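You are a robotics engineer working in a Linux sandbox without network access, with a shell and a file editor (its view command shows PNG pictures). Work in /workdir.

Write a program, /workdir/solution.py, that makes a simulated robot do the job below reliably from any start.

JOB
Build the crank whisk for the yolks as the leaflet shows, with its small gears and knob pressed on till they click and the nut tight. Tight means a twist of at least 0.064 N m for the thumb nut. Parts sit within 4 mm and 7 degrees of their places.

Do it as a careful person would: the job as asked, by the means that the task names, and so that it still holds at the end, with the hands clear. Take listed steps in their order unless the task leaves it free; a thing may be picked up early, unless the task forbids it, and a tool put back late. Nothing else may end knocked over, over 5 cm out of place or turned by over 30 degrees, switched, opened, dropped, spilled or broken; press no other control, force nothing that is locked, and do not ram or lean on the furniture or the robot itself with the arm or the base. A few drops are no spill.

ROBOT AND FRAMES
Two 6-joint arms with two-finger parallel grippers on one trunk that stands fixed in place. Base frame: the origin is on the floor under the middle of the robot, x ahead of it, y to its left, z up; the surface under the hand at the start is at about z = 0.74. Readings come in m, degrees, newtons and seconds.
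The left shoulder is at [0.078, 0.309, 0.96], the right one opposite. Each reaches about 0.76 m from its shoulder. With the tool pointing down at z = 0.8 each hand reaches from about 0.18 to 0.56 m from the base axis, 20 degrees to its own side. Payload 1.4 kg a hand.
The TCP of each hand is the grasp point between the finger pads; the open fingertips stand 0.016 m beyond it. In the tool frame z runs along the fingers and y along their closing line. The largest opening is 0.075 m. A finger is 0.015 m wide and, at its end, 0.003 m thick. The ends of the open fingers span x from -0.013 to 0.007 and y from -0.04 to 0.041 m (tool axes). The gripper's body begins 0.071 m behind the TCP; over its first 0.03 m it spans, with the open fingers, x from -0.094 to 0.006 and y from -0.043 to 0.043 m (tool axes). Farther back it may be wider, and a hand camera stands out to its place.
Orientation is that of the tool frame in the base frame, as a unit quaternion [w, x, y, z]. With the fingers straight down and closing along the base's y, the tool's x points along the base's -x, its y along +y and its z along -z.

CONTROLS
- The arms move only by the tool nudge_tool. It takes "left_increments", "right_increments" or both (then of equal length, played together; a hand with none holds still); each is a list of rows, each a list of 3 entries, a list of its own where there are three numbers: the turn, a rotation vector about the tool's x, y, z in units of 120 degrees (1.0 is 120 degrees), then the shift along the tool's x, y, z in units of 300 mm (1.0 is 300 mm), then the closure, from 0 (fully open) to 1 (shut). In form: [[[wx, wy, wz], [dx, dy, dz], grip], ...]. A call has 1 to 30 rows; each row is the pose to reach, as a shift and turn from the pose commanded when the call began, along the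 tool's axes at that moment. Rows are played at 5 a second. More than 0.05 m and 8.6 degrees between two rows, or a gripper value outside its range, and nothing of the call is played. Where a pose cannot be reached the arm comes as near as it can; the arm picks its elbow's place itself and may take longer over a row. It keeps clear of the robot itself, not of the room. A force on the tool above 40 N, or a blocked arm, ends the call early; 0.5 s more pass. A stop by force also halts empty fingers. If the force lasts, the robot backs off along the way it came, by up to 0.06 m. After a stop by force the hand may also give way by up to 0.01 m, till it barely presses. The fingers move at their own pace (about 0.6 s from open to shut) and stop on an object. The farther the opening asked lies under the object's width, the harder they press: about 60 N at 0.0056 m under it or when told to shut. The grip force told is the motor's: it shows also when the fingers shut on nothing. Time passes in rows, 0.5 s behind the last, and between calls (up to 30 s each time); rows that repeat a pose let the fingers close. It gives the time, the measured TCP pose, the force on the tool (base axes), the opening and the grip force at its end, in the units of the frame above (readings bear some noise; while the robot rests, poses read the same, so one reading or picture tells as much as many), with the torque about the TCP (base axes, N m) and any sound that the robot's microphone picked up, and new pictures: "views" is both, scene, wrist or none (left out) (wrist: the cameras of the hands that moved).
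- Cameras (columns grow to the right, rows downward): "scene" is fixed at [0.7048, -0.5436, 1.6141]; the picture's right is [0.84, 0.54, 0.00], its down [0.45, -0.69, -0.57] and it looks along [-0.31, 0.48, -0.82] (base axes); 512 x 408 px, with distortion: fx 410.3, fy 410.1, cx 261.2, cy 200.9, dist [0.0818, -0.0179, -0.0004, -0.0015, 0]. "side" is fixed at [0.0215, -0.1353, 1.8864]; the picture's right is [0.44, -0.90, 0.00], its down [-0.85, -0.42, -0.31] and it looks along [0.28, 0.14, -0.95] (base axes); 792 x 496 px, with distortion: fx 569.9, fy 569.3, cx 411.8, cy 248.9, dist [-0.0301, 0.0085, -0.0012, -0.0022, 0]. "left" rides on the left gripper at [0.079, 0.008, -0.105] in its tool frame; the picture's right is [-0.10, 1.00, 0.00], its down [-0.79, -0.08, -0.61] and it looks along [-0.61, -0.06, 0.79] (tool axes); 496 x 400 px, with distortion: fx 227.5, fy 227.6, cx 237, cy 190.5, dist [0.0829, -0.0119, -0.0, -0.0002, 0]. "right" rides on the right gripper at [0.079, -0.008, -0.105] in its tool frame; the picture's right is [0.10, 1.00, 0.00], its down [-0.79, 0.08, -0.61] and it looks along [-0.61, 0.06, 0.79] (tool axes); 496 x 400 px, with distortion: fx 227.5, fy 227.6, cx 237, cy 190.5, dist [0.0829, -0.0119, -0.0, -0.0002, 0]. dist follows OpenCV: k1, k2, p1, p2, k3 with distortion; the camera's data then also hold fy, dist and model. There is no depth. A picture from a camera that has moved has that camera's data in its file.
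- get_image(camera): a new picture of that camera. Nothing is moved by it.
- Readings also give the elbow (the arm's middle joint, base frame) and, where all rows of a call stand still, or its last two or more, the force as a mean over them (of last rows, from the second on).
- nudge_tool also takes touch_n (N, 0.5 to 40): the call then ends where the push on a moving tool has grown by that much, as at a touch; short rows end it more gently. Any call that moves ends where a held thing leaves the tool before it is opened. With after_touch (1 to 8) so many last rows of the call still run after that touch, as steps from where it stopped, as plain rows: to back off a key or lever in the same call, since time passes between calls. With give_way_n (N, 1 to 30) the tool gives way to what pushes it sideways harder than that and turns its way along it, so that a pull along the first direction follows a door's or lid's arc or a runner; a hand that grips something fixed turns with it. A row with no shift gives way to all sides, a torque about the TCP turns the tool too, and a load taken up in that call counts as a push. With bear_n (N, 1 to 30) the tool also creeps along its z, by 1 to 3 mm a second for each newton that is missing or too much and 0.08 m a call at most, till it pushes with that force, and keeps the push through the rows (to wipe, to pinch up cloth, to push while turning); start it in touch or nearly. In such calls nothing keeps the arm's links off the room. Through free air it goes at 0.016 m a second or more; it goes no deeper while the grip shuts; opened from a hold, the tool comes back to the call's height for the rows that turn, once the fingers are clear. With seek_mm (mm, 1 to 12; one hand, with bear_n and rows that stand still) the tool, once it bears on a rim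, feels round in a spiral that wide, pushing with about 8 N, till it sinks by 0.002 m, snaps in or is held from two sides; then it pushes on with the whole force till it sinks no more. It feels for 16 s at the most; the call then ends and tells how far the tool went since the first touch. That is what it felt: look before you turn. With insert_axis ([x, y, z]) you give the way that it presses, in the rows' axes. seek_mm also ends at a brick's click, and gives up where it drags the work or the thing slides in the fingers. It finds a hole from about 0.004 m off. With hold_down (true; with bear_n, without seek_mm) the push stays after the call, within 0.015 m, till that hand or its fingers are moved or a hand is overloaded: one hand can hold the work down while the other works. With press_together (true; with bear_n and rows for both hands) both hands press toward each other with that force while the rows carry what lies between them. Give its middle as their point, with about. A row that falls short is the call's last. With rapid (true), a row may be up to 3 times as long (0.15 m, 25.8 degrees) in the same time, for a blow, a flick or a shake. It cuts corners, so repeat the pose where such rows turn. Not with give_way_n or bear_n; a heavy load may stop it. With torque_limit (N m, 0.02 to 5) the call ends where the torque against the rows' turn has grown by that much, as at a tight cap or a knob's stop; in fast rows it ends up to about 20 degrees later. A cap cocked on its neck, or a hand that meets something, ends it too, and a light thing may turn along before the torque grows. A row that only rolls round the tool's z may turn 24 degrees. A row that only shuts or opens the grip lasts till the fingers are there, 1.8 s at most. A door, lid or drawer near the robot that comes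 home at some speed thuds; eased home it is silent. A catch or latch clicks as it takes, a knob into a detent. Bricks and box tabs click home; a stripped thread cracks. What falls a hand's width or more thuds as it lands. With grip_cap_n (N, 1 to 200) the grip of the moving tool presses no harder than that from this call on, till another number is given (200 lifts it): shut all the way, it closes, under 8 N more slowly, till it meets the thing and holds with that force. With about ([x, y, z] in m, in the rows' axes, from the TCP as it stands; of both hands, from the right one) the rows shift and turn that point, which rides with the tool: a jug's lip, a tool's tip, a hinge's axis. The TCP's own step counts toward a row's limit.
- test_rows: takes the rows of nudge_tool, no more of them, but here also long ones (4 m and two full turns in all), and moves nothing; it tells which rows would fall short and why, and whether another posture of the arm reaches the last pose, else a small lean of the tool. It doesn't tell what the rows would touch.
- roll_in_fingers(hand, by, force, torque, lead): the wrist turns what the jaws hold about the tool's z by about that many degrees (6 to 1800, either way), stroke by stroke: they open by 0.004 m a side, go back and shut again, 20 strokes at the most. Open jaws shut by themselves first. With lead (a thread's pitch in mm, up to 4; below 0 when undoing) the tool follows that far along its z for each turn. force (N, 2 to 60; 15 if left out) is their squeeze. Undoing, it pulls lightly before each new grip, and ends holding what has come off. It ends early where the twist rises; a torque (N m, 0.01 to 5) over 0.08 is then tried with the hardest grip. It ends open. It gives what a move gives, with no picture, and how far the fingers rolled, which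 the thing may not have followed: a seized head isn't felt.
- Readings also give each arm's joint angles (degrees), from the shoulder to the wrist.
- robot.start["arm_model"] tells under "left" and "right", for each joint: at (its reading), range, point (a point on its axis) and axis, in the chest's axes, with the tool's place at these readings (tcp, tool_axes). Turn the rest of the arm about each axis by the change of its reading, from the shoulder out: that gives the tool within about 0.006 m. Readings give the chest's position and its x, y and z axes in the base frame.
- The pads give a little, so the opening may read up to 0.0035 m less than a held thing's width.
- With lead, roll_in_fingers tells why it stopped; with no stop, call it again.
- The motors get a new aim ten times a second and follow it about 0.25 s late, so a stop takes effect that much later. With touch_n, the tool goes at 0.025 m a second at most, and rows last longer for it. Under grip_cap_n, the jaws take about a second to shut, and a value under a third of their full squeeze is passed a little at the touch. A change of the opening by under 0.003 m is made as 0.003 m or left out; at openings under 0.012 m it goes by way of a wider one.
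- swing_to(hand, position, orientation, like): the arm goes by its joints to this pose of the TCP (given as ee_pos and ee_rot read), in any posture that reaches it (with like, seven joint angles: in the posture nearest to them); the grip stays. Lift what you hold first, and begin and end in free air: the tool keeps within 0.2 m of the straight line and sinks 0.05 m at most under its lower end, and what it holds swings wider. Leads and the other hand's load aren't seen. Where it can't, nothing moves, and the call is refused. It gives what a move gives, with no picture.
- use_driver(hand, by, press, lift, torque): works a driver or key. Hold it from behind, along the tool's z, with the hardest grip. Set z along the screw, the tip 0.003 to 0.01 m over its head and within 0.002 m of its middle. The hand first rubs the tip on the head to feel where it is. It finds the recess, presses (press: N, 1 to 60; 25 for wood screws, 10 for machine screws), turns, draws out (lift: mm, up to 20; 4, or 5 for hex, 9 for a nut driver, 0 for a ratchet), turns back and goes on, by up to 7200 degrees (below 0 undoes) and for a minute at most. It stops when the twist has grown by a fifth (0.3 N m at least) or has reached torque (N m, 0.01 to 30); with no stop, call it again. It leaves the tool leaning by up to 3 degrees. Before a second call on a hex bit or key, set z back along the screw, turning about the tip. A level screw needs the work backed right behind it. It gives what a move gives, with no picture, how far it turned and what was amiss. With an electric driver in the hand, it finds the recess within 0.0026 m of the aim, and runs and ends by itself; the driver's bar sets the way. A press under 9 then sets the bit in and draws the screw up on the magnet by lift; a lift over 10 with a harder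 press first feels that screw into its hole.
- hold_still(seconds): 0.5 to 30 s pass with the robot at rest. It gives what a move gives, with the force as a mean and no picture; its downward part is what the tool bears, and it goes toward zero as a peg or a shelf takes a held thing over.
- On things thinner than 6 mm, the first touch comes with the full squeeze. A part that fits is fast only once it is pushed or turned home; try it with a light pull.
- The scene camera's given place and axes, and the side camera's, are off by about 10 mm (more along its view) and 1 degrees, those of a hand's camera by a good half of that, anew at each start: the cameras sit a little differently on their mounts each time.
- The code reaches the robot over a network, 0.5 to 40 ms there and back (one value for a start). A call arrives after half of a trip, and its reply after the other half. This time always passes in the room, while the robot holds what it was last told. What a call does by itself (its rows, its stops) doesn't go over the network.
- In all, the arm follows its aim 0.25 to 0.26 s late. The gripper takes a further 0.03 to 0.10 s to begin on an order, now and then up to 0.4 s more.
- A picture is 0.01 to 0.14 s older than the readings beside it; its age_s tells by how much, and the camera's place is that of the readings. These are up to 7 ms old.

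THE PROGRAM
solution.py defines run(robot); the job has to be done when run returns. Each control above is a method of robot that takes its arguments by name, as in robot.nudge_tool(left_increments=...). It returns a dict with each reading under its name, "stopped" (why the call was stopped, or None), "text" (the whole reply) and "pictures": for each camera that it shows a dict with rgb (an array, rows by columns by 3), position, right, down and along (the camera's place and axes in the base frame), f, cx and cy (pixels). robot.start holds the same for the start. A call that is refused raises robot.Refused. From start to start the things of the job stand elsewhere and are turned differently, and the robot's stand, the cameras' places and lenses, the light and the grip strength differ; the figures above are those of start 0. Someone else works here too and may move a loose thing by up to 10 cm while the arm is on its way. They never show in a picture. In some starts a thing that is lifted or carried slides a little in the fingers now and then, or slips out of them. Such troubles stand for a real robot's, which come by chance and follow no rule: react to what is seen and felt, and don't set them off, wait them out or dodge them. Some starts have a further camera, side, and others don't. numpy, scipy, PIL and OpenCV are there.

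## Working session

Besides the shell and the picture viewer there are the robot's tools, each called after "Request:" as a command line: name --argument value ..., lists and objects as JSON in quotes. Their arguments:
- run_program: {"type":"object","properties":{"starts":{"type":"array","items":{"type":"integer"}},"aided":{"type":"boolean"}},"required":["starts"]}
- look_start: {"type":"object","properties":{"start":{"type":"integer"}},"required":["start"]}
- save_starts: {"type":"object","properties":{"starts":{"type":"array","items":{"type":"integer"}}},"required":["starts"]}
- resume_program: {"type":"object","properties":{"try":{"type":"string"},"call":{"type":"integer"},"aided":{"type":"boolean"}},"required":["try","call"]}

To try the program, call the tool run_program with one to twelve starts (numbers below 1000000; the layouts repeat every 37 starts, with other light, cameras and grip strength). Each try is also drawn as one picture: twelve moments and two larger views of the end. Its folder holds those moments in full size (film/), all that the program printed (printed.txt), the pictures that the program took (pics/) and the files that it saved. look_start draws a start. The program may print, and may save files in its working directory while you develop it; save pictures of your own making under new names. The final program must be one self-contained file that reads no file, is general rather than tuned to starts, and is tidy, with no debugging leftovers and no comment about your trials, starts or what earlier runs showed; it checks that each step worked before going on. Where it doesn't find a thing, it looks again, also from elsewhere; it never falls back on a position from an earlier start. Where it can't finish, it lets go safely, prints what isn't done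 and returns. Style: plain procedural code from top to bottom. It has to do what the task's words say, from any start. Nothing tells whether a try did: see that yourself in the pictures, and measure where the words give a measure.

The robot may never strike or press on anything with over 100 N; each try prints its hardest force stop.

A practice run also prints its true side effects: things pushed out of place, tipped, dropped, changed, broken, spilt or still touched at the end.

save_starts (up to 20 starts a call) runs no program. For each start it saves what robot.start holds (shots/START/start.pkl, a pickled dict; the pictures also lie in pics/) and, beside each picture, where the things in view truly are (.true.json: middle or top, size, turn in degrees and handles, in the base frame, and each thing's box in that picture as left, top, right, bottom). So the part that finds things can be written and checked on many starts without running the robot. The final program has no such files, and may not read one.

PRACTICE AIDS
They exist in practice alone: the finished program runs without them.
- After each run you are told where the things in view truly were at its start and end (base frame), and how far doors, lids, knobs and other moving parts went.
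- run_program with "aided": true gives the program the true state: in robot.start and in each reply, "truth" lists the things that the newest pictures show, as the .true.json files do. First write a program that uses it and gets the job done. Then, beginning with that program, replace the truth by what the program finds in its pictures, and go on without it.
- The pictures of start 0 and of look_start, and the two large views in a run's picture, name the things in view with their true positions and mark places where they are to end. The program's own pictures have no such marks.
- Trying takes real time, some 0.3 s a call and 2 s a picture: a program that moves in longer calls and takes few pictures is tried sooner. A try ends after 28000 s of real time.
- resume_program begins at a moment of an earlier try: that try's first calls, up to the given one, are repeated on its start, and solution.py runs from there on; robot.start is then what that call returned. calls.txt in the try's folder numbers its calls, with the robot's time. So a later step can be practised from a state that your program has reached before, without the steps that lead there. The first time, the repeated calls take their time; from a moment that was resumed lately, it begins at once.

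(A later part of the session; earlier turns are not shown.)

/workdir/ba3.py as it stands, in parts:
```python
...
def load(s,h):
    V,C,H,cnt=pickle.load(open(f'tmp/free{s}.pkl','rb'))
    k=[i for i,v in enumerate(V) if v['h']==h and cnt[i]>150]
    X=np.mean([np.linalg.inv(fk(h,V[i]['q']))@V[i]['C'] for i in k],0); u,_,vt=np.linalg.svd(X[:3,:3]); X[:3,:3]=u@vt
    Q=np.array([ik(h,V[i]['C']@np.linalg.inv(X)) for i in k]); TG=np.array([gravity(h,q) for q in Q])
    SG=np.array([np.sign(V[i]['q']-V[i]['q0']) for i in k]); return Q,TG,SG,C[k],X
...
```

```bash
cd /workdir && cat ba0.py ba1.py ba3.py mont.py; cat runs/006_start11/out.txt | head -80; cat shots/0/pics/000_scene.true.json | head -80
```

```text
import sys; sys.path.insert(0,'/workdir/src')
from base import *
from scipy.optimize import least_squares
import scipy.sparse as sp
def camT(c): 
    R=np.array([c['right'],c['down'],c['along']]).T; u,_,v=np.linalg.svd(R); return T(u@v,c['position'])
def K(c): return np.array([[c['f'],0,c['cx']],[0,c['fy'],c['cy']],[0,0,1.]])
def proj(c,C,P):
    X=(P-C[:3,3])@C[:3,:3]; z=np.maximum(X[...,2],1e-3); x=X[...,0]/z; y=X[...,1]/z; r=x*x+y*y; k1,k2,p1,p2,k3=c['dist']
    r=np.minimum(r,3); s=1+k1*r+k2*r*r
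    return np.stack([c['f']*(x*s+2*p1*x*y+p2*(r+2*x*x))+c['cx'],c['fy']*(y*s+p1*(r+2*y*y)+2*p2*x*y)+c['cy']],-1)
X0,Y0,RES=0.1,-0.7,0.001
GX,GY=np.meshgrid(X0+np.arange(750)*RES,Y0+np.arange(1500)*RES)
G=np.stack([GX,GY,GX*0+.74],-1)
def rect(c,C,mask):
    uv=proj(c,C,G).astype(np.float32)
    im=cv2.remap(c['rgb'],uv[...,0],uv[...,1],cv2.INTER_LINEAR)
    m=cv2.remap(mask,uv[...,0],uv[...,1],cv2.INTER_NEAREST)>0
    d=G-C[:3,3]; m&=(d@C[:3,2]>0.02)&(np.linalg.norm(d,axis=-1)<2.0*(C[2,3]-.74))
    f=im.astype(np.float32); g=np.log(f.mean(-1)+8); sat=(f.max(-1)-f.min(-1))/(f.max(-1)+1)
    med=np.median(np.log(f[m]+8)-g[m][:,None],0) 
    return im,g,m,f
def prep(c,C,mask):
    im,g,m,f=rect(c,C,mask)
    ch=cv2.GaussianBlur(np.log(f+8)-g[...,None],(0,0),1.5)
    m&=(np.abs(ch).max(-1)<0.22)&(np.abs(ch[...,1]-(ch[...,0]+ch[...,2])/2)<0.09)&(g>np.log(45))
    m=cv2.erode(m.astype(np.uint8),np.ones((7,7)))
    w=m.astype(np.float32); hp=(g-cv2.GaussianBlur(g*w,(0,0),8)/(cv2.GaussianBlur(w,(0,0),8)+1e-4))*w
    return np.clip(128+hp*500,0,255).astype(np.uint8),m
if __name__=='__main__':
    s=sys.argv[1]
    L=pickle.load(open(f'runs/005_start{s}/log.pkl','rb'))
    V=[]
    for h in ('left','right'):
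        idx=[i for i,r in enumerate(L) if i and h in r['pictures']][:60]
        st=np.stack([L[i]['pictures'][h]['rgb'].mean(-1) for i in idx]); 
        gm=np.percentile(st,70,axis=0)<75; gm[270:]=1; gm[:140]=0
        mask=1-cv2.dilate(gm.astype(np.uint8),np.ones((11,11)))
        for i in idx: V.append(dict(h=h,i=i,c=L[i]['pictures'][h],mask=mask,r=L[i],prev=L[i-1]))
    sift=cv2.SIFT_create(600,contrastThreshold=0.02)
    for v in V:
        v['C']=camT(v['c']); v['hp'],v['m']=prep(v['c'],v['C'],v['mask'])
        k,v['d']=sift.detectAndCompute(v['hp'],cv2.erode(v['m'],np.ones((7,7)))); v['k']=np.array([p.pt for p in k]).reshape(-1,2)
    cv2.imwrite('tmp/a.png',np.hstack([v['hp'] for v in V[:120:30]]))
    bf=cv2.BFMatcher(); Ms=[]
    for a in range(len(V)):
        for b in range(a):
            A,B=V[a],V[b]
            if len(A['k'])<10 or len(B['k'])<10 or (A['m'][::8,::8]&B['m'][::8,::8]).sum()<150: continue
            m=[x for x,y in bf.knnMatch(A['d'],B['d'],k=2) if x.distance<.75*y.distance]
            pa=A['k'][[x.queryIdx for x in m]]; pb=B['k'][[x.trainIdx for x in m]]
            ok=np.linalg.norm(pa-pb,axis=1)<70; pa,pb=pa[ok],pb[ok]
            if len(pa)<12: continue
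            H,inl=cv2.findHomography(pa,pb,cv2.RANSAC,1.5)
            if H is None or inl.sum()<12: continue
            inl=np.flatnonzero(inl.ravel()); inl=np.random.permutation(inl)[:20]
            def n(v,p):
                P=np.c_[X0+p[:,0]*RES,Y0+p[:,1]*RES,np.full(len(p),.74)]; X=(P-v['C'][:3,3])@v['C'][:3,:3]; return X/np.linalg.norm(X,axis=1)[:,None]
            Ms.append((a,b,n(A,pa[inl]),n(B,pb[inl])))
    print(len(Ms),sum(len(m[2]) for m in Ms))
    pickle.dump(([dict(h=v['h'],C=v['C'],q=jq(v['h'],v['r']),q0=jq(v['h'],v['prev']),M=pose(v['r'],v['h']),i=v['i']) for v in V],Ms),open(f'tmp/match{s}.pkl','wb'))
import sys; sys.path.insert(0,'/workdir/src')
from base import *
import scipy.sparse as sp
def res(Ca,Cb,da,db):
    wa=np.einsum('nij,nj->ni',Ca[:,:3,:3],da); wb=np.einsum('nij,nj->ni',Cb[:,:3,:3],db)
    ta=(.74-Ca[:,2,3])/wa[:,2]; tb=(.74-Cb[:,2,3])/wb[:,2]
    return (Ca[:,:3,3]+wa*ta[:,None]-Cb[:,:3,3]-wb*tb[:,None])[:,:2]/np.hypot(ta,tb)[:,None]*227
def pert(C,x):
    C=C.copy(); C[:,:3,:3]=rv(x[:,3:])@C[:,:3,:3]; C[:,:3,3]+=x[:,:3]; return C
def normal(C,ia,ib,da,db):
    n=len(C); r=res(C[ia],C[ib],da,db); e=np.linalg.norm(r,axis=1); w=1/np.sqrt(1+(e/0.5)**2)
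    Ja=[];Jb=[]
    for k in range(6):
        x=np.zeros((n,6)); x[:,k]=1e-6; C2=pert(C,x)
        Ja.append((res(C2[ia],C[ib],da,db)-r)/1e-6); Jb.append((res(C[ia],C2[ib],da,db)-r)/1e-6)
    J=np.concatenate([np.stack(Ja,-1),np.stack(Jb,-1)],-1)*w[:,None,None]
    cols=np.concatenate([ia[:,None]*6+np.arange(6),ib[:,None]*6+np.arange(6)],1)[:,None,:].repeat(2,1)
    rows=np.arange(2*len(r)).reshape(-1,2,1).repeat(12,2)
    J=sp.csr_matrix((J.ravel(),(rows.ravel(),cols.ravel())),shape=(2*len(r),6*n))
    return (J.T@J).toarray(),J.T@(r*w[:,None]).ravel(),e
def diff(C,C0): return np.c_[C[:,:3,3]-C0[:,:3,3],Rot.from_matrix(C[:,:3,:3]@C0[:,:3,:3].transpose(0,2,1)).as_rotvec()]
if __name__=='__main__':
  for s in sys.argv[1:]:
    V,Ms=pickle.load(open(f'tmp/match{s}.pkl','rb'))
    ia=np.concatenate([[m[0]]*len(m[2]) for m in Ms]); ib=np.concatenate([[m[1]]*len(m[2]) for m in Ms])
    da=np.concatenate([m[2] for m in Ms]); db=np.concatenate([m[3] for m in Ms])
    C0=np.array([v['C'] for v in V]); C=C0.copy(); n=len(C)
    W=np.tile([1/.02**2]*3+[1/.1**2]*3,n)
    for it in range(25):
        H,g,e=normal(C,ia,ib,da,db)
        x=-np.linalg.solve(H+np.diag(W),g+W*diff(C,C0).ravel()); C=pert(C,x.reshape(n,6))
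    print(s,'median px',np.median(e),np.mean(e<1))
    D=diff(C,C0); cnt=np.bincount(np.r_[ia,ib],minlength=n)
    for h in ('left','right'):
        k=np.array([v['h']==h for v in V])&(cnt>60); print(h,k.sum(),'mean',D[k,:3].mean(0)*1000,np.degrees(D[k,3:].mean(0)),'sd',D[k,:3].std(0)*1000,np.degrees(D[k,3:].std(0)))
    pickle.dump((V,C,H,cnt),open(f'tmp/free{s}.pkl','wb'))
from ba1 import *
from ba2 import gravity
def fkv(h,Q,E=None):
    n=len(Q); M=np.tile(T(np.eye(3),[0,.3*SIDE[h],0]),(n,1,1))
    for i in range(6):
        A=np.tile(np.eye(4),(n,1,1)); A[:,:3,:3]=rv(Q[:,i:i+1]*AX[i]); A[:,:3,3]=PT[i]-A[:,:3,:3]@PT[i]
        if E is not None:
            Re=rv(E[i,3:]); M=M@T(Re,PT[i]-Re@PT[i]+E[i,:3])
        M=M@A
    return M@T(DOWN,[.281,0,1.0437])
def load(s,h):
    V,C,H,cnt=pickle.load(open(f'tmp/free{s}.pkl','rb'))
    k=[i for i,v in enumerate(V) if v['h']==h and cnt[i]>150]
    X=np.mean([np.linalg.inv(fk(h,V[i]['q']))@V[i]['C'] for i in k],0); u,_,vt=np.linalg.svd(X[:3,:3]); X[:3,:3]=u@vt
    Q=np.array([ik(h,V[i]['C']@np.linalg.inv(X)) for i in k]); TG=np.array([gravity(h,q) for q in Q])
    SG=np.array([np.sign(V[i]['q']-V[i]['q0']) for i in k]); return Q,TG,SG,C[k],X
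def fit(s,h,use,show=False):
    Q,TG,SG,Ct,X=load(s,h)
    blocks=dict(off=6,cam=6,base=6,scale=1,comp=6,back=6,gsign=6,gain=6,geo=30,sin=6,cos=6)
    names=['off','cam','base','scale']+use
    def un(x):
        d={n:np.zeros(m) for n,m in blocks.items()}; i=0
        for n in names: d[n]=x[i:i+blocks[n]]; i+=blocks[n]
        return d
    def f(x):
        d=un(x); q=Q+d['off']+d['comp']*(TG-TG.mean(0))*.2+d['back']*SG*.2+d['gsign']*np.tanh(TG/.05)*[0,0,0,.2,.2,0]+d['gain']*(Q-Q.mean(0))
        Cm=fkv(h,q,np.r_[d['base'],d['geo']].reshape(6,6))@X@T(rv(d['cam'][3:]),d['cam'][:3])
        Cg=Ct.copy(); c=np.array([.4,0,.74]); Cg[:,:3,3]=(Ct[:,:3,3]-c)*(1+d['scale'][0])+c
        return (diff(Cg,Cm)*[1000,1000,1000,250,250,250]).ravel()
    n=sum(blocks[k] for k in names); x=np.zeros(n)
    for it in range(6):
        r=f(x); w=1/np.sqrt(1+(r/.8)**2) if it>1 else r*0+1
        J=np.stack([(f(x+1e-6*e)-r)/1e-6 for e in np.eye(n)],1)*w[:,None]
        x-=np.linalg.solve(J.T@J+np.eye(n)*100,J.T@(r*w)+100*x)
    D=f(x).reshape(-1,6); d=un(x)
    print(s,h,use,(np.median(np.abs(D),0)*1.48).round(2))
    if show:
        print('   off',np.degrees(d['off']).round(2),'cam',(d['cam'][:3]*1000).round(1),np.degrees(d['cam'][3:]).round(2),'base',(d['base'][:3]*1000).round(1),np.degrees(d['base'][3:]).round(2),d['scale'])
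        for n in use: print('  ',n,np.degrees(d[n]*(.2 if n!='gain' else 1)).round(3) if n!='geo' else (d[n].reshape(5,6)*[1000,1000,1000,57,57,57]).round(1))
if __name__=='__main__':
  for s in ('0','11','23'):
    for h in ('left','right'):
        fit(s,h,['comp','back','gsign'],True); fit(s,h,['comp','back','gsign','gain']); fit(s,h,['comp','back','gsign','geo'],s=='23' and h=='right')
import sys,cv2,numpy as np
# usage: mont.py out cols scale files...
out=sys.argv[1]; cols=int(sys.argv[2]); sc=float(sys.argv[3]); fs=sys.argv[4:]
ims=[]
for f in fs:
    crop=None
    if '@' in f: f,c=f.split('@'); crop=list(map(int,c.split(',')))
    im=cv2.imread(f)
    if crop: im=im[crop[1]:crop[3],crop[0]:crop[2]]
    im=cv2.resize(im,None,fx=sc,fy=sc,interpolation=cv2.INTER_CUBIC if sc>=1 else cv2.INTER_AREA)
    cv2.putText(im,f.split('/')[-1][:-4],(4,14),0,0.5,(0,255,255),1); ims.append(im)
H=max(i.shape[0] for i in ims); W=max(i.shape[1] for i in ims)
rows=(len(ims)+cols-1)//cols
M=np.zeros((rows*H,cols*W,3),np.uint8)
for k,i in enumerate(ims): M[k//cols*H:k//cols*H+i.shape[0],k%cols*W:k%cols*W+i.shape[1]]=i
cv2.imwrite(out,M)
dict_keys(['stopped', 'text', 'taken', 'truth', 'pictures']) taken
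survey left [ 0.9 -0.2  1. ] [-0.08 -0.11  0.03 -0.2   0.09  0.1 ]
survey left [-1.4  0.6 -1.1] [ 0.04  0.2  -0.2   0.35  0.27 -0.48]
survey left [-1.1 -0.5 -0.4] [ 0.08  0.03  0.03  0.25 -0.21  0.01]
survey left [ 0.8  0.8 -0.2] [ 0.09 -0.25  0.33 -0.62 -0.24 -0.07]
skip left 0.3 0.38
survey left [-0.5 -1.8 -0.4] [-0.27  0.02  0.1   0.09  0.07  0.18]
survey left [0.1 0.6 0.4] [-0.04 -0.03 -0.04 -0.01  0.29  0.03]
survey left [-1.6 -0.8 -1.4] [ 0.02 -0.08  0.36  0.02 -0.38 -0.28]
survey left [ 1.6 -1.1  0.6] [-0.11  0.56 -1.08  0.61  0.17  0.02]
survey left [-1.1  2.  -0.8] [ 0.19 -0.32  0.68 -0.34  0.11 -0.24]
survey left [ 0.3  1.1 -0. ] [ 0.23  0.11 -0.15  0.13 -0.21 -0.28]
skip left 0.3 0.21
survey left [-0.2 -1.2 -0.5] [-0.18  0.21 -0.21  0.09  0.02 -0.29]
survey left [ 0.4  0.9 -0.4] [ 0.16 -0.19  0.39 -0.33 -0.03  0.05]
survey left [-1.2  0.4  0.1] [-0.05  0.1  -0.29  0.58  0.03 -0.14]
survey left [-0.3 -0.8  0.8] [-0.02 -0.22  0.29 -0.27 -0.17  0.12]
survey right [ 1.1 -1.8  4.9] [-0.19 -0.51 -0.04 -0.16  0.03  0.21]
survey right [-0.6  0.8 -1.5] [ 0.06  0.12  0.1   0.03  0.08 -0.11]
survey right [-0.8 -0.4  0.3] [-0.02  0.07 -0.15  0.28 -0.24 -0.26]
skip right 0.3 -0.4
skip right 0.3 -0.25
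survey right [-0.2  0.6  0.5] [-0.04 -0.18  0.2  -0.13  0.41  0.49]
survey right [ 0.8 -2.1 -0.2] [-0.21  0.19 -0.27  0.24 -0.24 -0.5 ]
survey right [-1.4 -0.8 -0.4] [ 0.03 -0.13  0.24  0.14 -0.27  0.22]
survey right [-0.7 -0.1 -0.3] [-0.07 -0.18  0.44 -0.28  0.15 -0.32]
survey right [ 0.5 -0.  -0.2] [ 0.07  0.18 -0.24  0.17 -0.29 -0.19]
survey right [-0.7 -0.6 -0.2] [-0.08 -0.13  0.26 -0.03  0.09 -0.13]
skip right 0.3 -0.1
survey right [-2.   0.1  0.3] [ 0.14 -0.41  0.57 -0.38  0.31  0.17]
survey right [ 0.7 -2.9 -0.1] [-0.4  -0.03  0.04  0.31  0.18 -0.1 ]
survey right [ 0.1 -0.1 -0.4] [-0.06  0.09 -0.1   0.1   0.13  0.07]
survey right [0.8 0.7 3.1] [-0.02 -0.31  0.05 -0.21  0.01 -0.47]
17.05697454359789
gripper left [ 0.3  0.7 -1.6] [-0.08 -0.24  0.43 -0.65  0.62  0.41]
16.895216836263007
gripper left [-1.3  0.3  1.7] [ 0.14 -0.41 -0.21  0.66 -0.48 -0.1 ]
17.05697454359789
gripper left [-0.4 -1.6 -1.8] [-0.3   0.46 -0.17  0.11  0.04 -0.09]
16.895216836263007
gripper left [0.6 1.1 0.7] [ 0.35 -0.15  0.01  0.04 -0.23 -0.01]
17.05697454359789
gripper left [-0.1  0.4 -1.2] [-0.    0.25 -0.2   0.48  0.2  -0.24]
16.895216836263007
gripper left [ 1.2 -1.2  2.2] [-0.05  0.24 -0.44 -0.04 -0.07 -0.12]
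17.05697454359789
gripper left [-2.   1.3 -3.6] [ 0.2   0.1   0.67 -0.11 -0.17 -0.17]
16.895216836263007
gripper left [0.8 0.1 1.2] [ 0.51  0.16 -0.21  0.02 -0.9  -0.35]
beating bowl left [-0.4  1.5 -0.2] [ 0.23  0.07 -0.03  0.27 -0.36 -0.59]
beating bowl left [ 1.2 -0.5  2.7] [-0.05 -0.18 -0.35  0.24  0.15  0.34]
beating bowl left [-0.5 -1.1 -0.6] [-0.01 -0.1   0.25 -0.23 -0.41 -0.39]
beating bowl left [-1.7  1.4 -1.7] [-0.01  0.24 -0.11  0.61  0.2  -0.03]
wire beater left [-1.7  0.3 -1. ] [ 0.23  0.08  0.23 -0.02 -0.44 -0.41]
wire beater left [ 0.  -0.3 -0.5] [-0.31  0.34 -0.43  0.51  0.46  0.41]
wire beater left [-1.1 -0.9  0.5] [-0.1  -0.29  0.23  0.02 -0.23  0.14]
wire beater left [1.1 0.8 0. ] [-0.04  0.18 -0.21 -0.    0.27 -0.34]
wire beater left [-0.9  0.5 -0.5] [ 0.07 -0.09  0.28 -0.2   0.04 -0.37]
wire beater left [0.8 0.3 0.3] [-0.03  0.33 -0.63  0.49 -0.03 -0.18]
wire beater left [-1.1  1.   0.2] [ 0.06  0.14 -0.23  0.33  0.35  0.22]
wire beater left [-0.4 -0.3  1. ] [ 0.03 -0.27  0.18  0.01 -0.17 -0.3 ]
gear lid left [ 0.8 -0.9  0. ] [-0.22  0.44 -0.84  0.6   0.37  0.1 ]
drive gear right [ 1.4  1.  -0.4] [-0.04  0.32 -0.48  0.12  0.43 -0.06]
gear cover right [ 0.2  1.1 -1.2] [ 0.1   0.61 -0.96  0.63  0.05  0.08]
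crank arm left [-3.6  2.6  0.2] [ 0.03 -0.44  0.71  0.17 -0.03 -0.3 ]
crank arm left [ 2.2 -1.2  0.3] [-0.31  0.31 -0.62  0.25  0.45  0.29]
crank arm left [-1.7  0.5 -1.9] [ 0.12  0.1   0.35 -0.26 -0.49 -0.17]
crank arm left [1.2 0.3 0.6] [ 0.09 -0.01 -0.16  0.1   0.05 -0.42]
small gear left [ 1.  -0.6  0.9] [ 0.2  -0.01 -0.24  0.13 -0.23  0.3 ]
small gear left [1.1 0.1 0.2] [-0.04  0.24 -0.49  0.44  0.31  0.  ]
small gear left [-1.4  1.6 -0.5] [ 0.14 -0.13  0.32  0.12 -0.31 -0.37]
small gear left [-0.2 -0.1 -2.6] [ 0.03  0.5   0.11 -0.5  -0.12  0.  ]
small gear right [-1.6  0.5 -0.2] [-0.01 -0.26  0.48 -0.24  0.29 -0.15]
small gear right [-0.7 -1.1 -0.1] [-0.16  0.21 -0.27  0.46  0.   -0.39]
small gear right [-0.8 -0.9 -1.9] [-0.14  0.12  0.37 -0.43  0.02 -0.01]
small gear right [-0.3  0.3  1.3] [ 0.03 -0.44  0.32 -0.21  0.19  0.37]
thumb nut right [1.6 2.2 1.3] [ 0.01  0.01 -0.46  0.17  0.28 -0.52]
thumb nut right [ 0.1 -1.  -0.3] [-0.09  0.    0.14 -0.19 -0.2  -0.3 ]
thumb nut right [-1.4 -0.6 -0.8] [ 0.02  0.16  0.04  0.17 -0.05  0.22]
thumb nut right [ 0.  -0.7  1.1] [-0.36 -0.18 -0.23  0.59  0.32 -0.2 ]
{"time_s": 0.0, "things": [{"name": "beating bowl", "centre": [0.359, 0.053, 0.784], "size": [0.141, 0.141, 0.088], "yaw": -85.0, "tilt": 0, "foot_top_z": [0.74, 0.828], "box": [237, 137, 292, 196]}, {"name": "wire beater", "centre": [0.257, 0.521, 0.755], "size": [0.04, 0.035, 0.098], "yaw": -172.0, "tilt": 105, "foot_top_z": [0.717, 0.792], "box": [306, 61, 317, 75]}, {"name": "wire beater", "centre": [0.485, 0.121, 0.755], "size": [0.04, 0.035, 0.098], "yaw": 7.0, "tilt": 105, "foot_top_z": [0.726, 0.784], "box": [309, 162, 326, 193]}, {"name": "gear lid", "centre": [0.435, 0.416, 0.789], "size": [0.202, 0.149, 0.079], "yaw": -136.0, "tilt": 0, "foot_top_z": [0.75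, 0.829], "handles": [[0.49, 0.468, 0.768]], "box": [313, 87, 380, 124]}, {"name": "drive gear", "centre": [0.558, -0.351, 0.771], "size": [0.067, 0.067, 0.052], "yaw": 93.0, "tilt": 10, "foot_top_z": [0.739, 0.803], "box": [225, 326, 260, 363]}, {"name": "gear cover", "centre": [0.332, -0.27, 0.767], "size": [0.135, 0.135, 0.035], "yaw": 175.0, "tilt": 0, "foot_top_z": [0.75, 0.785], "box": [150, 233, 211, 291]}, {"name": "crank arm", "centre": [0.227, -0.049, 0.75], "size": [0.08, 0.03, 0.02], "yaw": 41.0, "tilt": 0, "foot_top_z": [0.74, 0.76], "box": [186, 176, 217, 188]}, {"name": "small gear", "centre": [0.444, -0.137, 0.758], "size": [0.023, 0.023, 0.016], "yaw": -70.0, "tilt": 0, "foot_top_z": [0.75, 0.766], "box": [248, 236, 259, 247]}, {"name": "small gear", "centre": [0.322, -0.158, 0.758], "size": [0.023, 0.023, 0.016], "yaw": 130.0, "tilt": 0, "foot_top_z": [0.75, 0.766], "box": [201, 219, 212, 231]}, {"name": "thumb nut", "centre": [0.356, -0.38, 0.754], "size": [0.027, 0.027, 0.015], "yaw": 8.0, "tilt": 36, "foot_top_z": [0.738, 0.77], "box": [152, 299, 166, 314]}, {"name": "crank knob", "centre": [0.384, -0.028, 0.752], "size": [0.025, 0.025, 0.038], "yaw": -107.0, "tilt": 82, "foot_top_z": [0.732, 0.772], "box": [248, 194, 263, 207]}, {"name": "beater board", "centre": [0.348, 0.352, 0.753], "size": [0.25, 0.29, 0.026], "yaw": -94.0, "tilt": 0, "foot_top_z": [0.74, 0.766], "box": [250, 70, 372, 157]}, {"name": "gear board", "centre": [0.384, -0.239, 0.745], "size": [0.27, 0.31, 0.01], "yaw": -94.0, "tilt": 0, "foot_top_z": [0.74, 0.75], "box": [117, 195, 294, 354]}]}
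```

View /workdir/start0/pics/000_side.png

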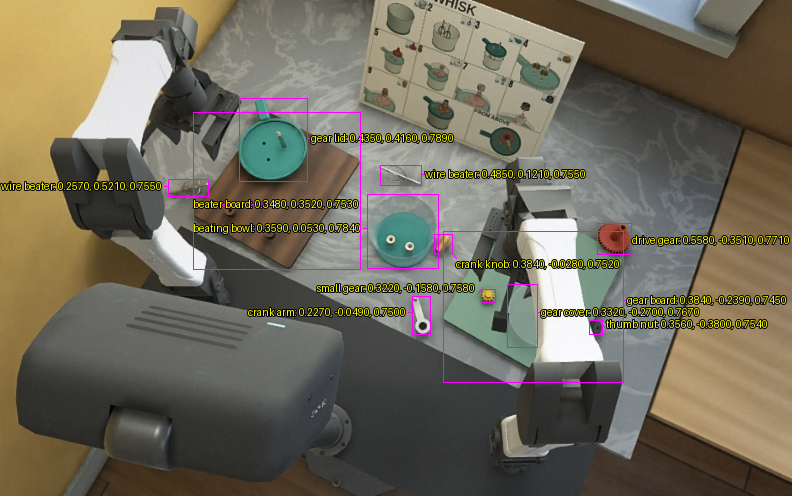

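View /workdir/start0/pics/000_scene.png

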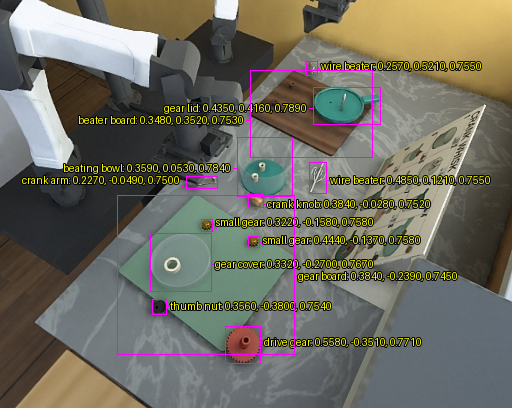

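```bash
cd /workdir && cat > t.py <<'E'
import pickle,sys,cv2,numpy as np
for s in (11,28,35):
    V,tr=pickle.load(open(f'runs/006_start{s}/log.pkl','rb'))
    print(s,[(i,v['hand'][0],v['tag'][:7]) for i,v in enumerate(V) if v['tag']!='survey'])
    for t in tr: print('  ',t['name'],t['centre'],t['yaw'],t['tilt'])
V,tr=pickle.load(open(f'runs/006_start35/log.pkl','rb'))
ims=[cv2.cvtColor(v['rgb'][::-1,::-1],cv2.COLOR_RGB2BGR) for v in V if v['tag']=='survey'][:16]
cv2.imwrite('tmp/a.png',np.vstack([np.hstack(ims[i*4:i*4+4]) for i in range(4)]))
E
python3 t.py; ls pics runs/004_start0/pics | head -50
```

```text
11 [(27, 'l', 'gripper'), (28, 'l', 'gripper'), (29, 'r', 'own'), (30, 'l', 'gripper'), (31, 'l', 'gripper'), (32, 'r', 'own'), (33, 'l', 'gripper'), (34, 'l', 'gripper'), (35, 'r', 'own'), (36, 'l', 'gripper'), (37, 'l', 'gripper'), (38, 'r', 'own'), (39, 'l', 'beating'), (40, 'l', 'beating'), (41, 'l', 'beating'), (42, 'l', 'beating'), (43, 'l', 'wire be'), (44, 'l', 'wire be'), (45, 'l', 'wire be'), (46, 'l', 'wire be'), (47, 'l', 'wire be'), (48, 'l', 'wire be'), (49, 'l', 'wire be'), (50, 'l', 'wire be'), (51, 'l', 'gear li'), (52, 'r', 'drive g'), (53, 'r', 'gear co'), (54, 'l', 'crank a'), (55, 'l', 'crank a'), (56, 'l', 'crank a'), (57, 'l', 'crank a'), (58, 'l', 'small g'), (59, 'l', 'small g'), (60, 'l', 'small g'), (61, 'l', 'small g'), (62, 'r', 'small g'), (63, 'r', 'small g'), (64, 'r', 'small g'), (65, 'r', 'small g'), (66, 'r', 'thumb n'), (67, 'r', 'thumb n'), (68, 'r', 'thumb n'), (69, 'r', 'thumb n'), (70, 'r', 'crank k'), (71, 'r', 'crank k'), (72, 'r', 'crank k'), (73, 'r', 'crank k')]
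   beating bowl [0.445, 0.106, 0.784] -88.0 0
   wire beater [0.342, 0.281, 0.756] 109.0 94
   wire beater [0.409, 0.508, 0.756] 26.0 94
   gear lid [0.583, 0.463, 0.789] 157.0 0
   drive gear [0.569, -0.284, 0.776] -157.0 0
   gear cover [0.59, -0.127, 0.767] 90.0 0
   crank arm [0.286, 0.157, 0.75] -149.0 0
   small gear [0.301, 0.078, 0.748] 119.0 0
   small gear [0.384, -0.224, 0.758] -35.0 0
   thumb nut [0.309, -0.179, 0.747] 35.0 0
   crank knob [0.446, -0.105, 0.762] -175.0 82
   beater board [0.503, 0.377, 0.753] -84.0 0
   gear board [0.487, -0.149, 0.745] -101.0 0
28 [(27, 'l', 'gripper'), (28, 'l', 'gripper'), (29, 'r', 'own'), (30, 'l', 'gripper'), (31, 'l', 'gripper'), (32, 'r', 'own'), (33, 'l', 'gripper'), (34, 'l', 'gripper'), (35, 'r', 'own'), (36, 'l', 'gripper'), (37, 'l', 'gripper'), (38, 'r', 'own'), (39, 'l', 'beating'), (40, 'l', 'beating'), (41, 'l', 'beating'), (42, 'l', 'beating'), (43, 'l', 'wire be'), (44, 'l', 'wire be'), (45, 'l', 'gear li'), (46, 'l', 'gear li'), (47, 'l', 'gear li'), (48, 'r', 'drive g'), (49, 'r', 'gear co'), (50, 'l', 'crank a'), (51, 'l', 'crank a'), (52, 'l', 'crank a'), (53, 'l', 'crank a'), (54, 'r', 'small g'), (55, 'r', 'small g'), (56, 'r', 'small g'), (57, 'r', 'small g'), (58, 'r', 'small g'), (59, 'r', 'small g'), (60, 'r', 'small g'), (61, 'r', 'small g'), (62, 'r', 'thumb n'), (63, 'r', 'thumb n'), (64, 'r', 'thumb n'), (65, 'r', 'thumb n'), (66, 'l', 'crank k'), (67, 'l', 'crank k'), (68, 'l', 'crank k'), (69, 'l', 'crank k')]
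   beating bowl [0.393, 0.127, 0.784] -90.0 0
   wire beater [0.543, 0.336, 0.763] 69.0 116
   wire beater [0.523, 0.176, 0.755] -33.0 105
   gear lid [0.464, 0.529, 0.789] -95.0 0
   drive gear [0.582, -0.288, 0.776] 114.0 0
   gear cover [0.5, -0.085, 0.767] -110.0 0
   crank arm [0.238, 0.155, 0.75] -118.0 0
   small gear [0.482, -0.249, 0.758] -130.0 0
   small gear [0.383, -0.336, 0.748] -137.0 0
   thumb nut [0.316, -0.346, 0.747] 169.0 0
   crank knob [0.278, 0.051, 0.752] 173.0 82
   gear board [0.426, -0.179, 0.745] -83.0 0
   beater board [0.409, 0.45, 0.753] -87.0 0
35 [(27, 'l', 'gripper'), (28, 'l', 'gripper'), (29, 'r', 'own'), (30, 'l', 'gripper'), (31, 'l', 'gripper'), (32, 'r', 'own'), (33, 'l', 'gripper'), (34, 'l', 'gripper'), (35, 'r', 'own'), (36, 'l', 'gripper'), (37, 'l', 'gripper'), (38, 'r', 'own'), (39, 'l', 'beating'), (40, 'l', 'beating'), (41, 'l', 'beating'), (42, 'l', 'beating'), (43, 'l', 'wire be'), (44, 'l', 'wire be'), (45, 'l', 'wire be'), (46, 'l', 'wire be'), (47, 'l', 'wire be'), (48, 'l', 'wire be'), (49, 'l', 'gear li'), (50, 'l', 'gear li'), (51, 'l', 'gear li'), (52, 'r', 'drive g'), (53, 'r', 'drive g'), (54, 'r', 'drive g'), (55, 'r', 'drive g'), (56, 'r', 'drive g'), (57, 'r', 'gear co'), (58, 'r', 'gear co'), (59, 'r', 'gear co'), (60, 'r', 'gear co'), (61, 'r', 'crank a'), (62, 'r', 'crank a'), (63, 'r', 'crank a'), (64, 'r', 'crank a'), (65, 'r', 'small g'), (66, 'r', 'small g'), (67, 'r', 'small g'), (68, 'r', 'small g'), (69, 'r', 'small g'), (70, 'r', 'small g'), (71, 'r', 'small g'), (72, 'r', 'small g'), (73, 'r', 'thumb n'), (74, 'r', 'crank k'), (75, 'r', 'crank k'), (76, 'r', 'crank k'), (77, 'r', 'crank k')]
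   beating bowl [0.405, 0.069, 0.784] -97.0 0
   wire beater [0.381, 0.191, 0.755] -89.0 105
   wire beater [0.349, 0.463, 0.765] -49.0 105
   gear lid [0.521, 0.391, 0.789] 97.0 0
   drive gear [0.284, -0.267, 0.776] 135.0 0
   gear cover [0.422, -0.116, 0.767] -75.0 0
   crank arm [0.251, -0.022, 0.75] -33.0 0
   small gear [0.417, -0.377, 0.748] 12.0 0
   small gear [0.283, -0.132, 0.758] 83.0 0
   thumb nut [0.533, -0.366, 0.747] 29.0 0
   crank knob [0.36, -0.302, 0.762] 87.0 82
   gear board [0.418, -0.2, 0.745] -90.0 0
   beater board [0.428, 0.37, 0.753] -84.0 0
   whisk leaflet [0.725, 0.101, 0.873] -91.0 0
pics:

runs/004_start0/pics:
000_left.json
000_left.png
000_right.json
000_right.png
000_scene.json
000_scene.png
000_side.json
000_side.png
001_left.json
001_left.png
002_left.json
002_left.png
003_left.json
003_left.png
005_left.json
005_left.png
006_left.json
006_left.png
007_left.json
007_left.png
009_left.json
009_left.png
010_left.json
010_left.png
011_left.json
011_left.png
013_left.json
013_left.png
014_left.json
014_left.png
016_left.json
016_left.png
017_left.json
017_left.png
018_left.json
018_left.png
020_left.json
020_left.png
021_right.json
021_right.png
022_right.json
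022_right.png
024_right.json
024_right.png
025_right.json
025_right.png
026_right.json
```

View /workdir/tmp/a.png

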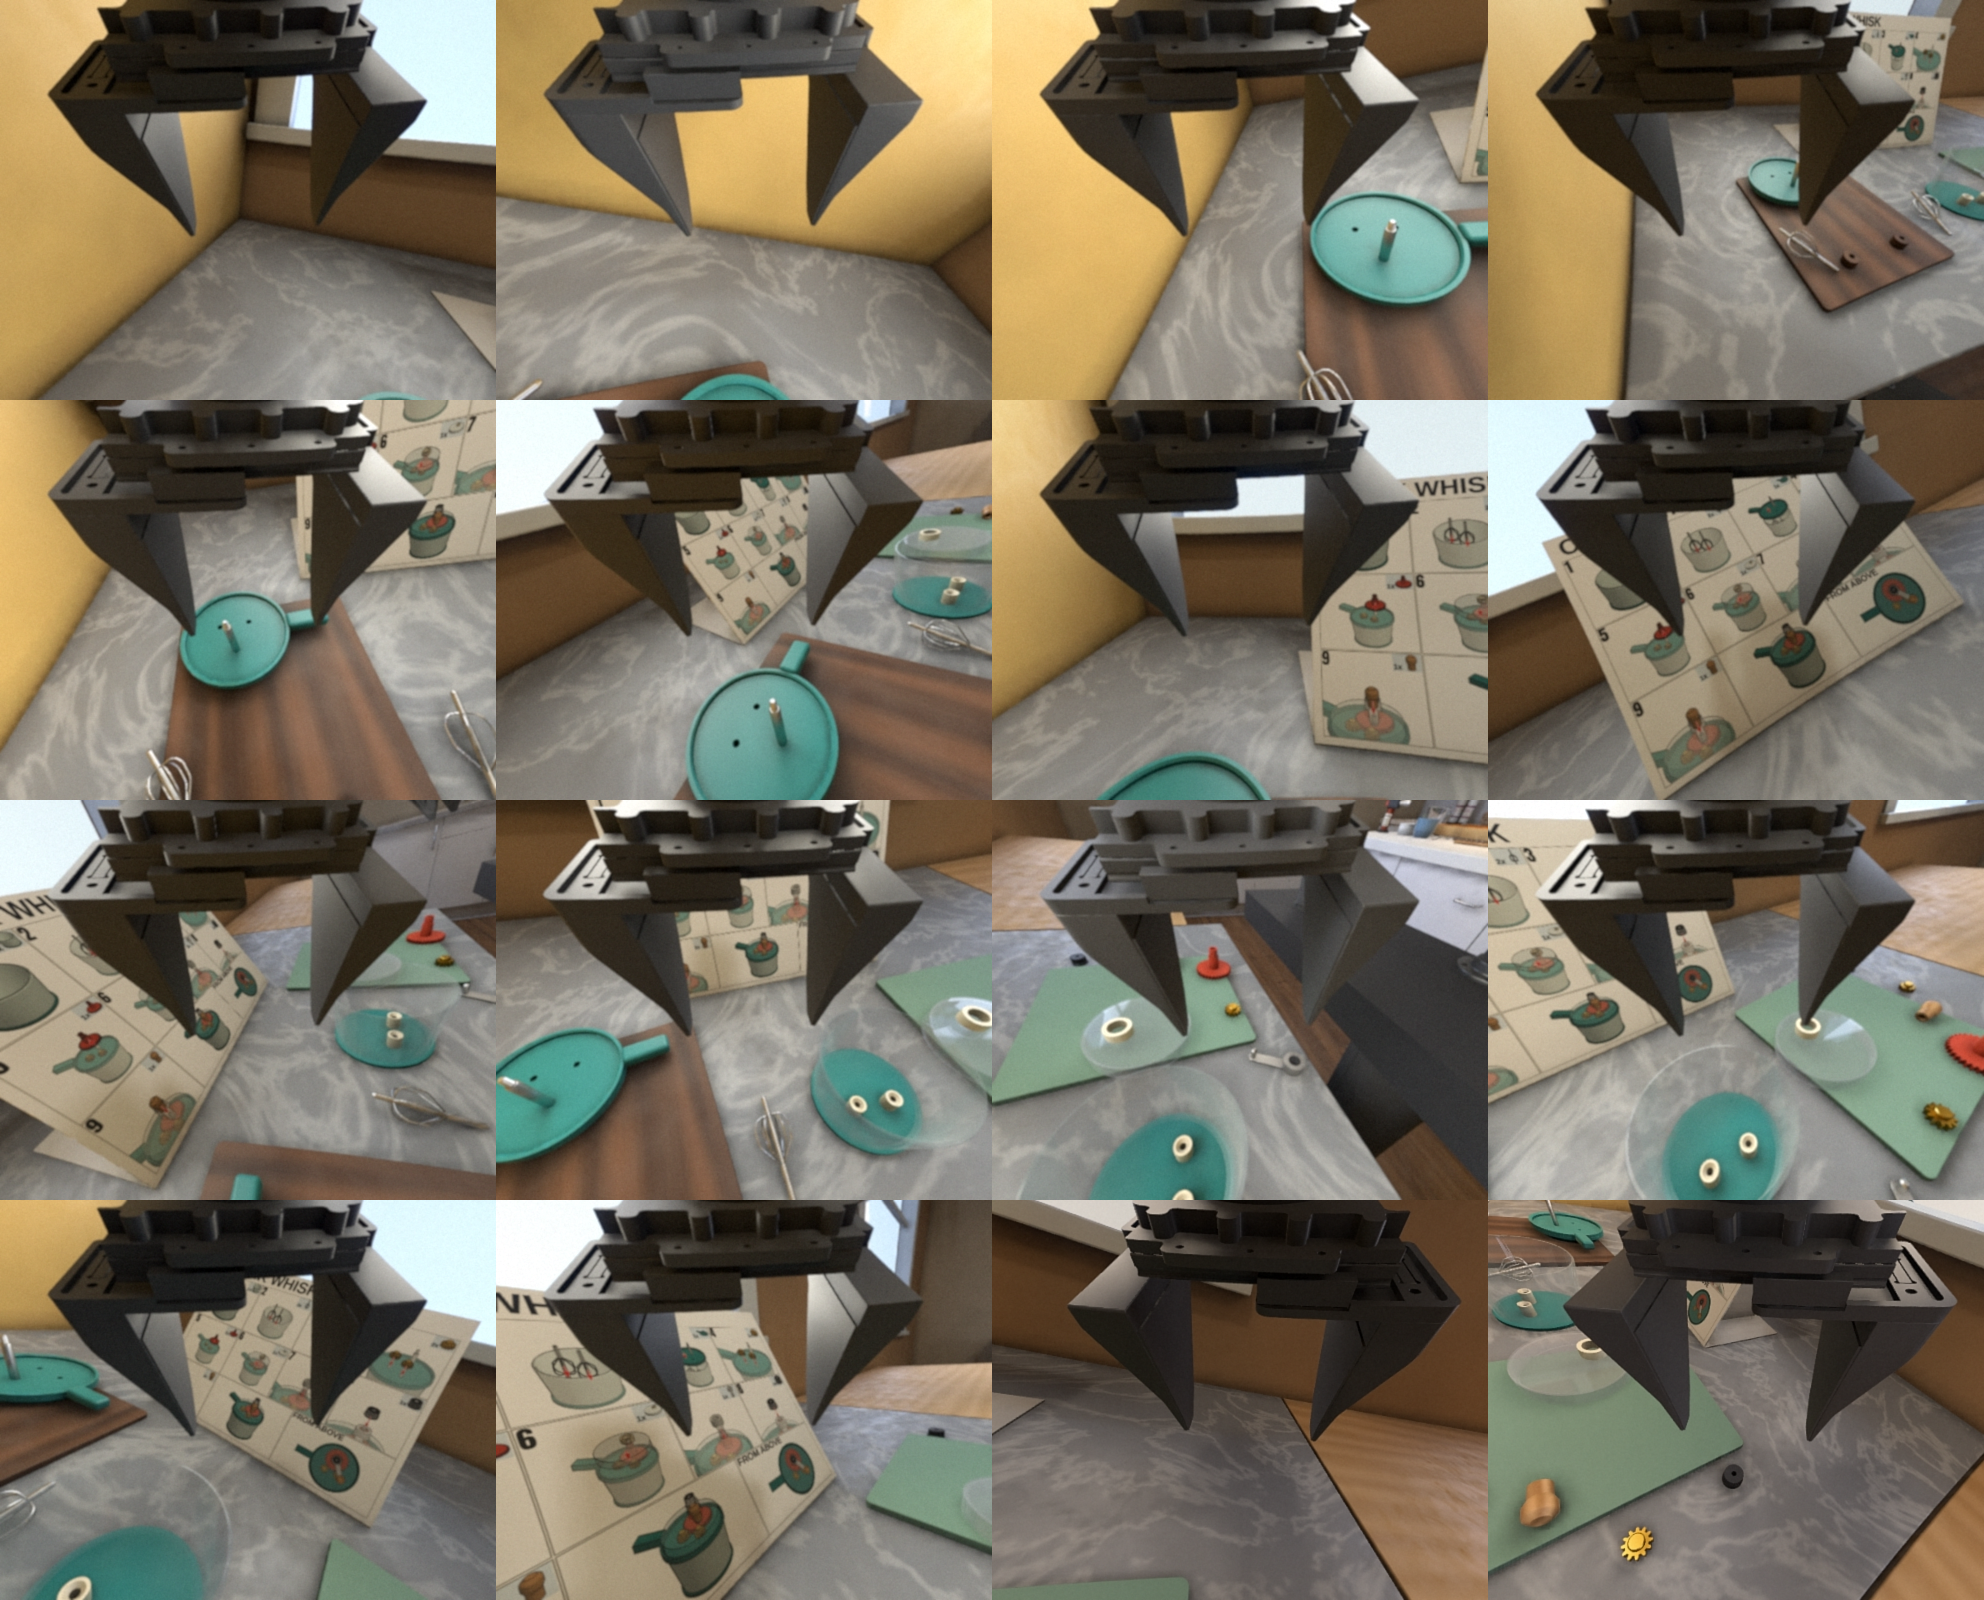

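```bash
cd /workdir && cat > t.py <<'E'
import pickle,sys,cv2,numpy as np
ims=[]
for s in (11,28,35):
    V,tr=pickle.load(open(f'runs/006_start{s}/log.pkl','rb'))
    for h in ('left','right'):
        st=np.stack([v['rgb'] for v in V if v['hand']==h and v['gap']>.07])
        print(s,h,len(st),[v['gap'] for v in V if v['hand']==h][:5])
        m=np.percentile(st,60,axis=0)
        ims.append(cv2.cvtColor((255*(m/255)**.6).astype(np.uint8),cv2.COLOR_RGB2BGR))
cv2.imwrite('tmp/a.png',np.vstack([np.hstack(ims[0::2]),np.hstack(ims[1::2])]))
V,tr=pickle.load(open(f'runs/006_start35/log.pkl','rb'))
ims=[cv2.cvtColor((255*(v['rgb'][::-1,::-1]/255)**.6).astype(np.uint8),cv2.COLOR_RGB2BGR) for v in V if v['tag'] in('gripper','own')]
cv2.imwrite('tmp/b.png',np.vstack([np.hstack(ims[i*3:i*3+3]) for i in range(4)]))
E
python3 t.py
```

```text
11 left 43 [0.0749, 0.0749, 0.0749, 0.0749, 0.0749]
11 right 29 [0.0749, 0.0749, 0.0749, 0.0749, 0.0749]
28 left 39 [0.075, 0.075, 0.075, 0.075, 0.075]
28 right 29 [0.075, 0.075, 0.075, 0.075, 0.075]
35 left 35 [0.075, 0.075, 0.075, 0.075, 0.075]
35 right 41 [0.075, 0.075, 0.075, 0.075, 0.075]
```

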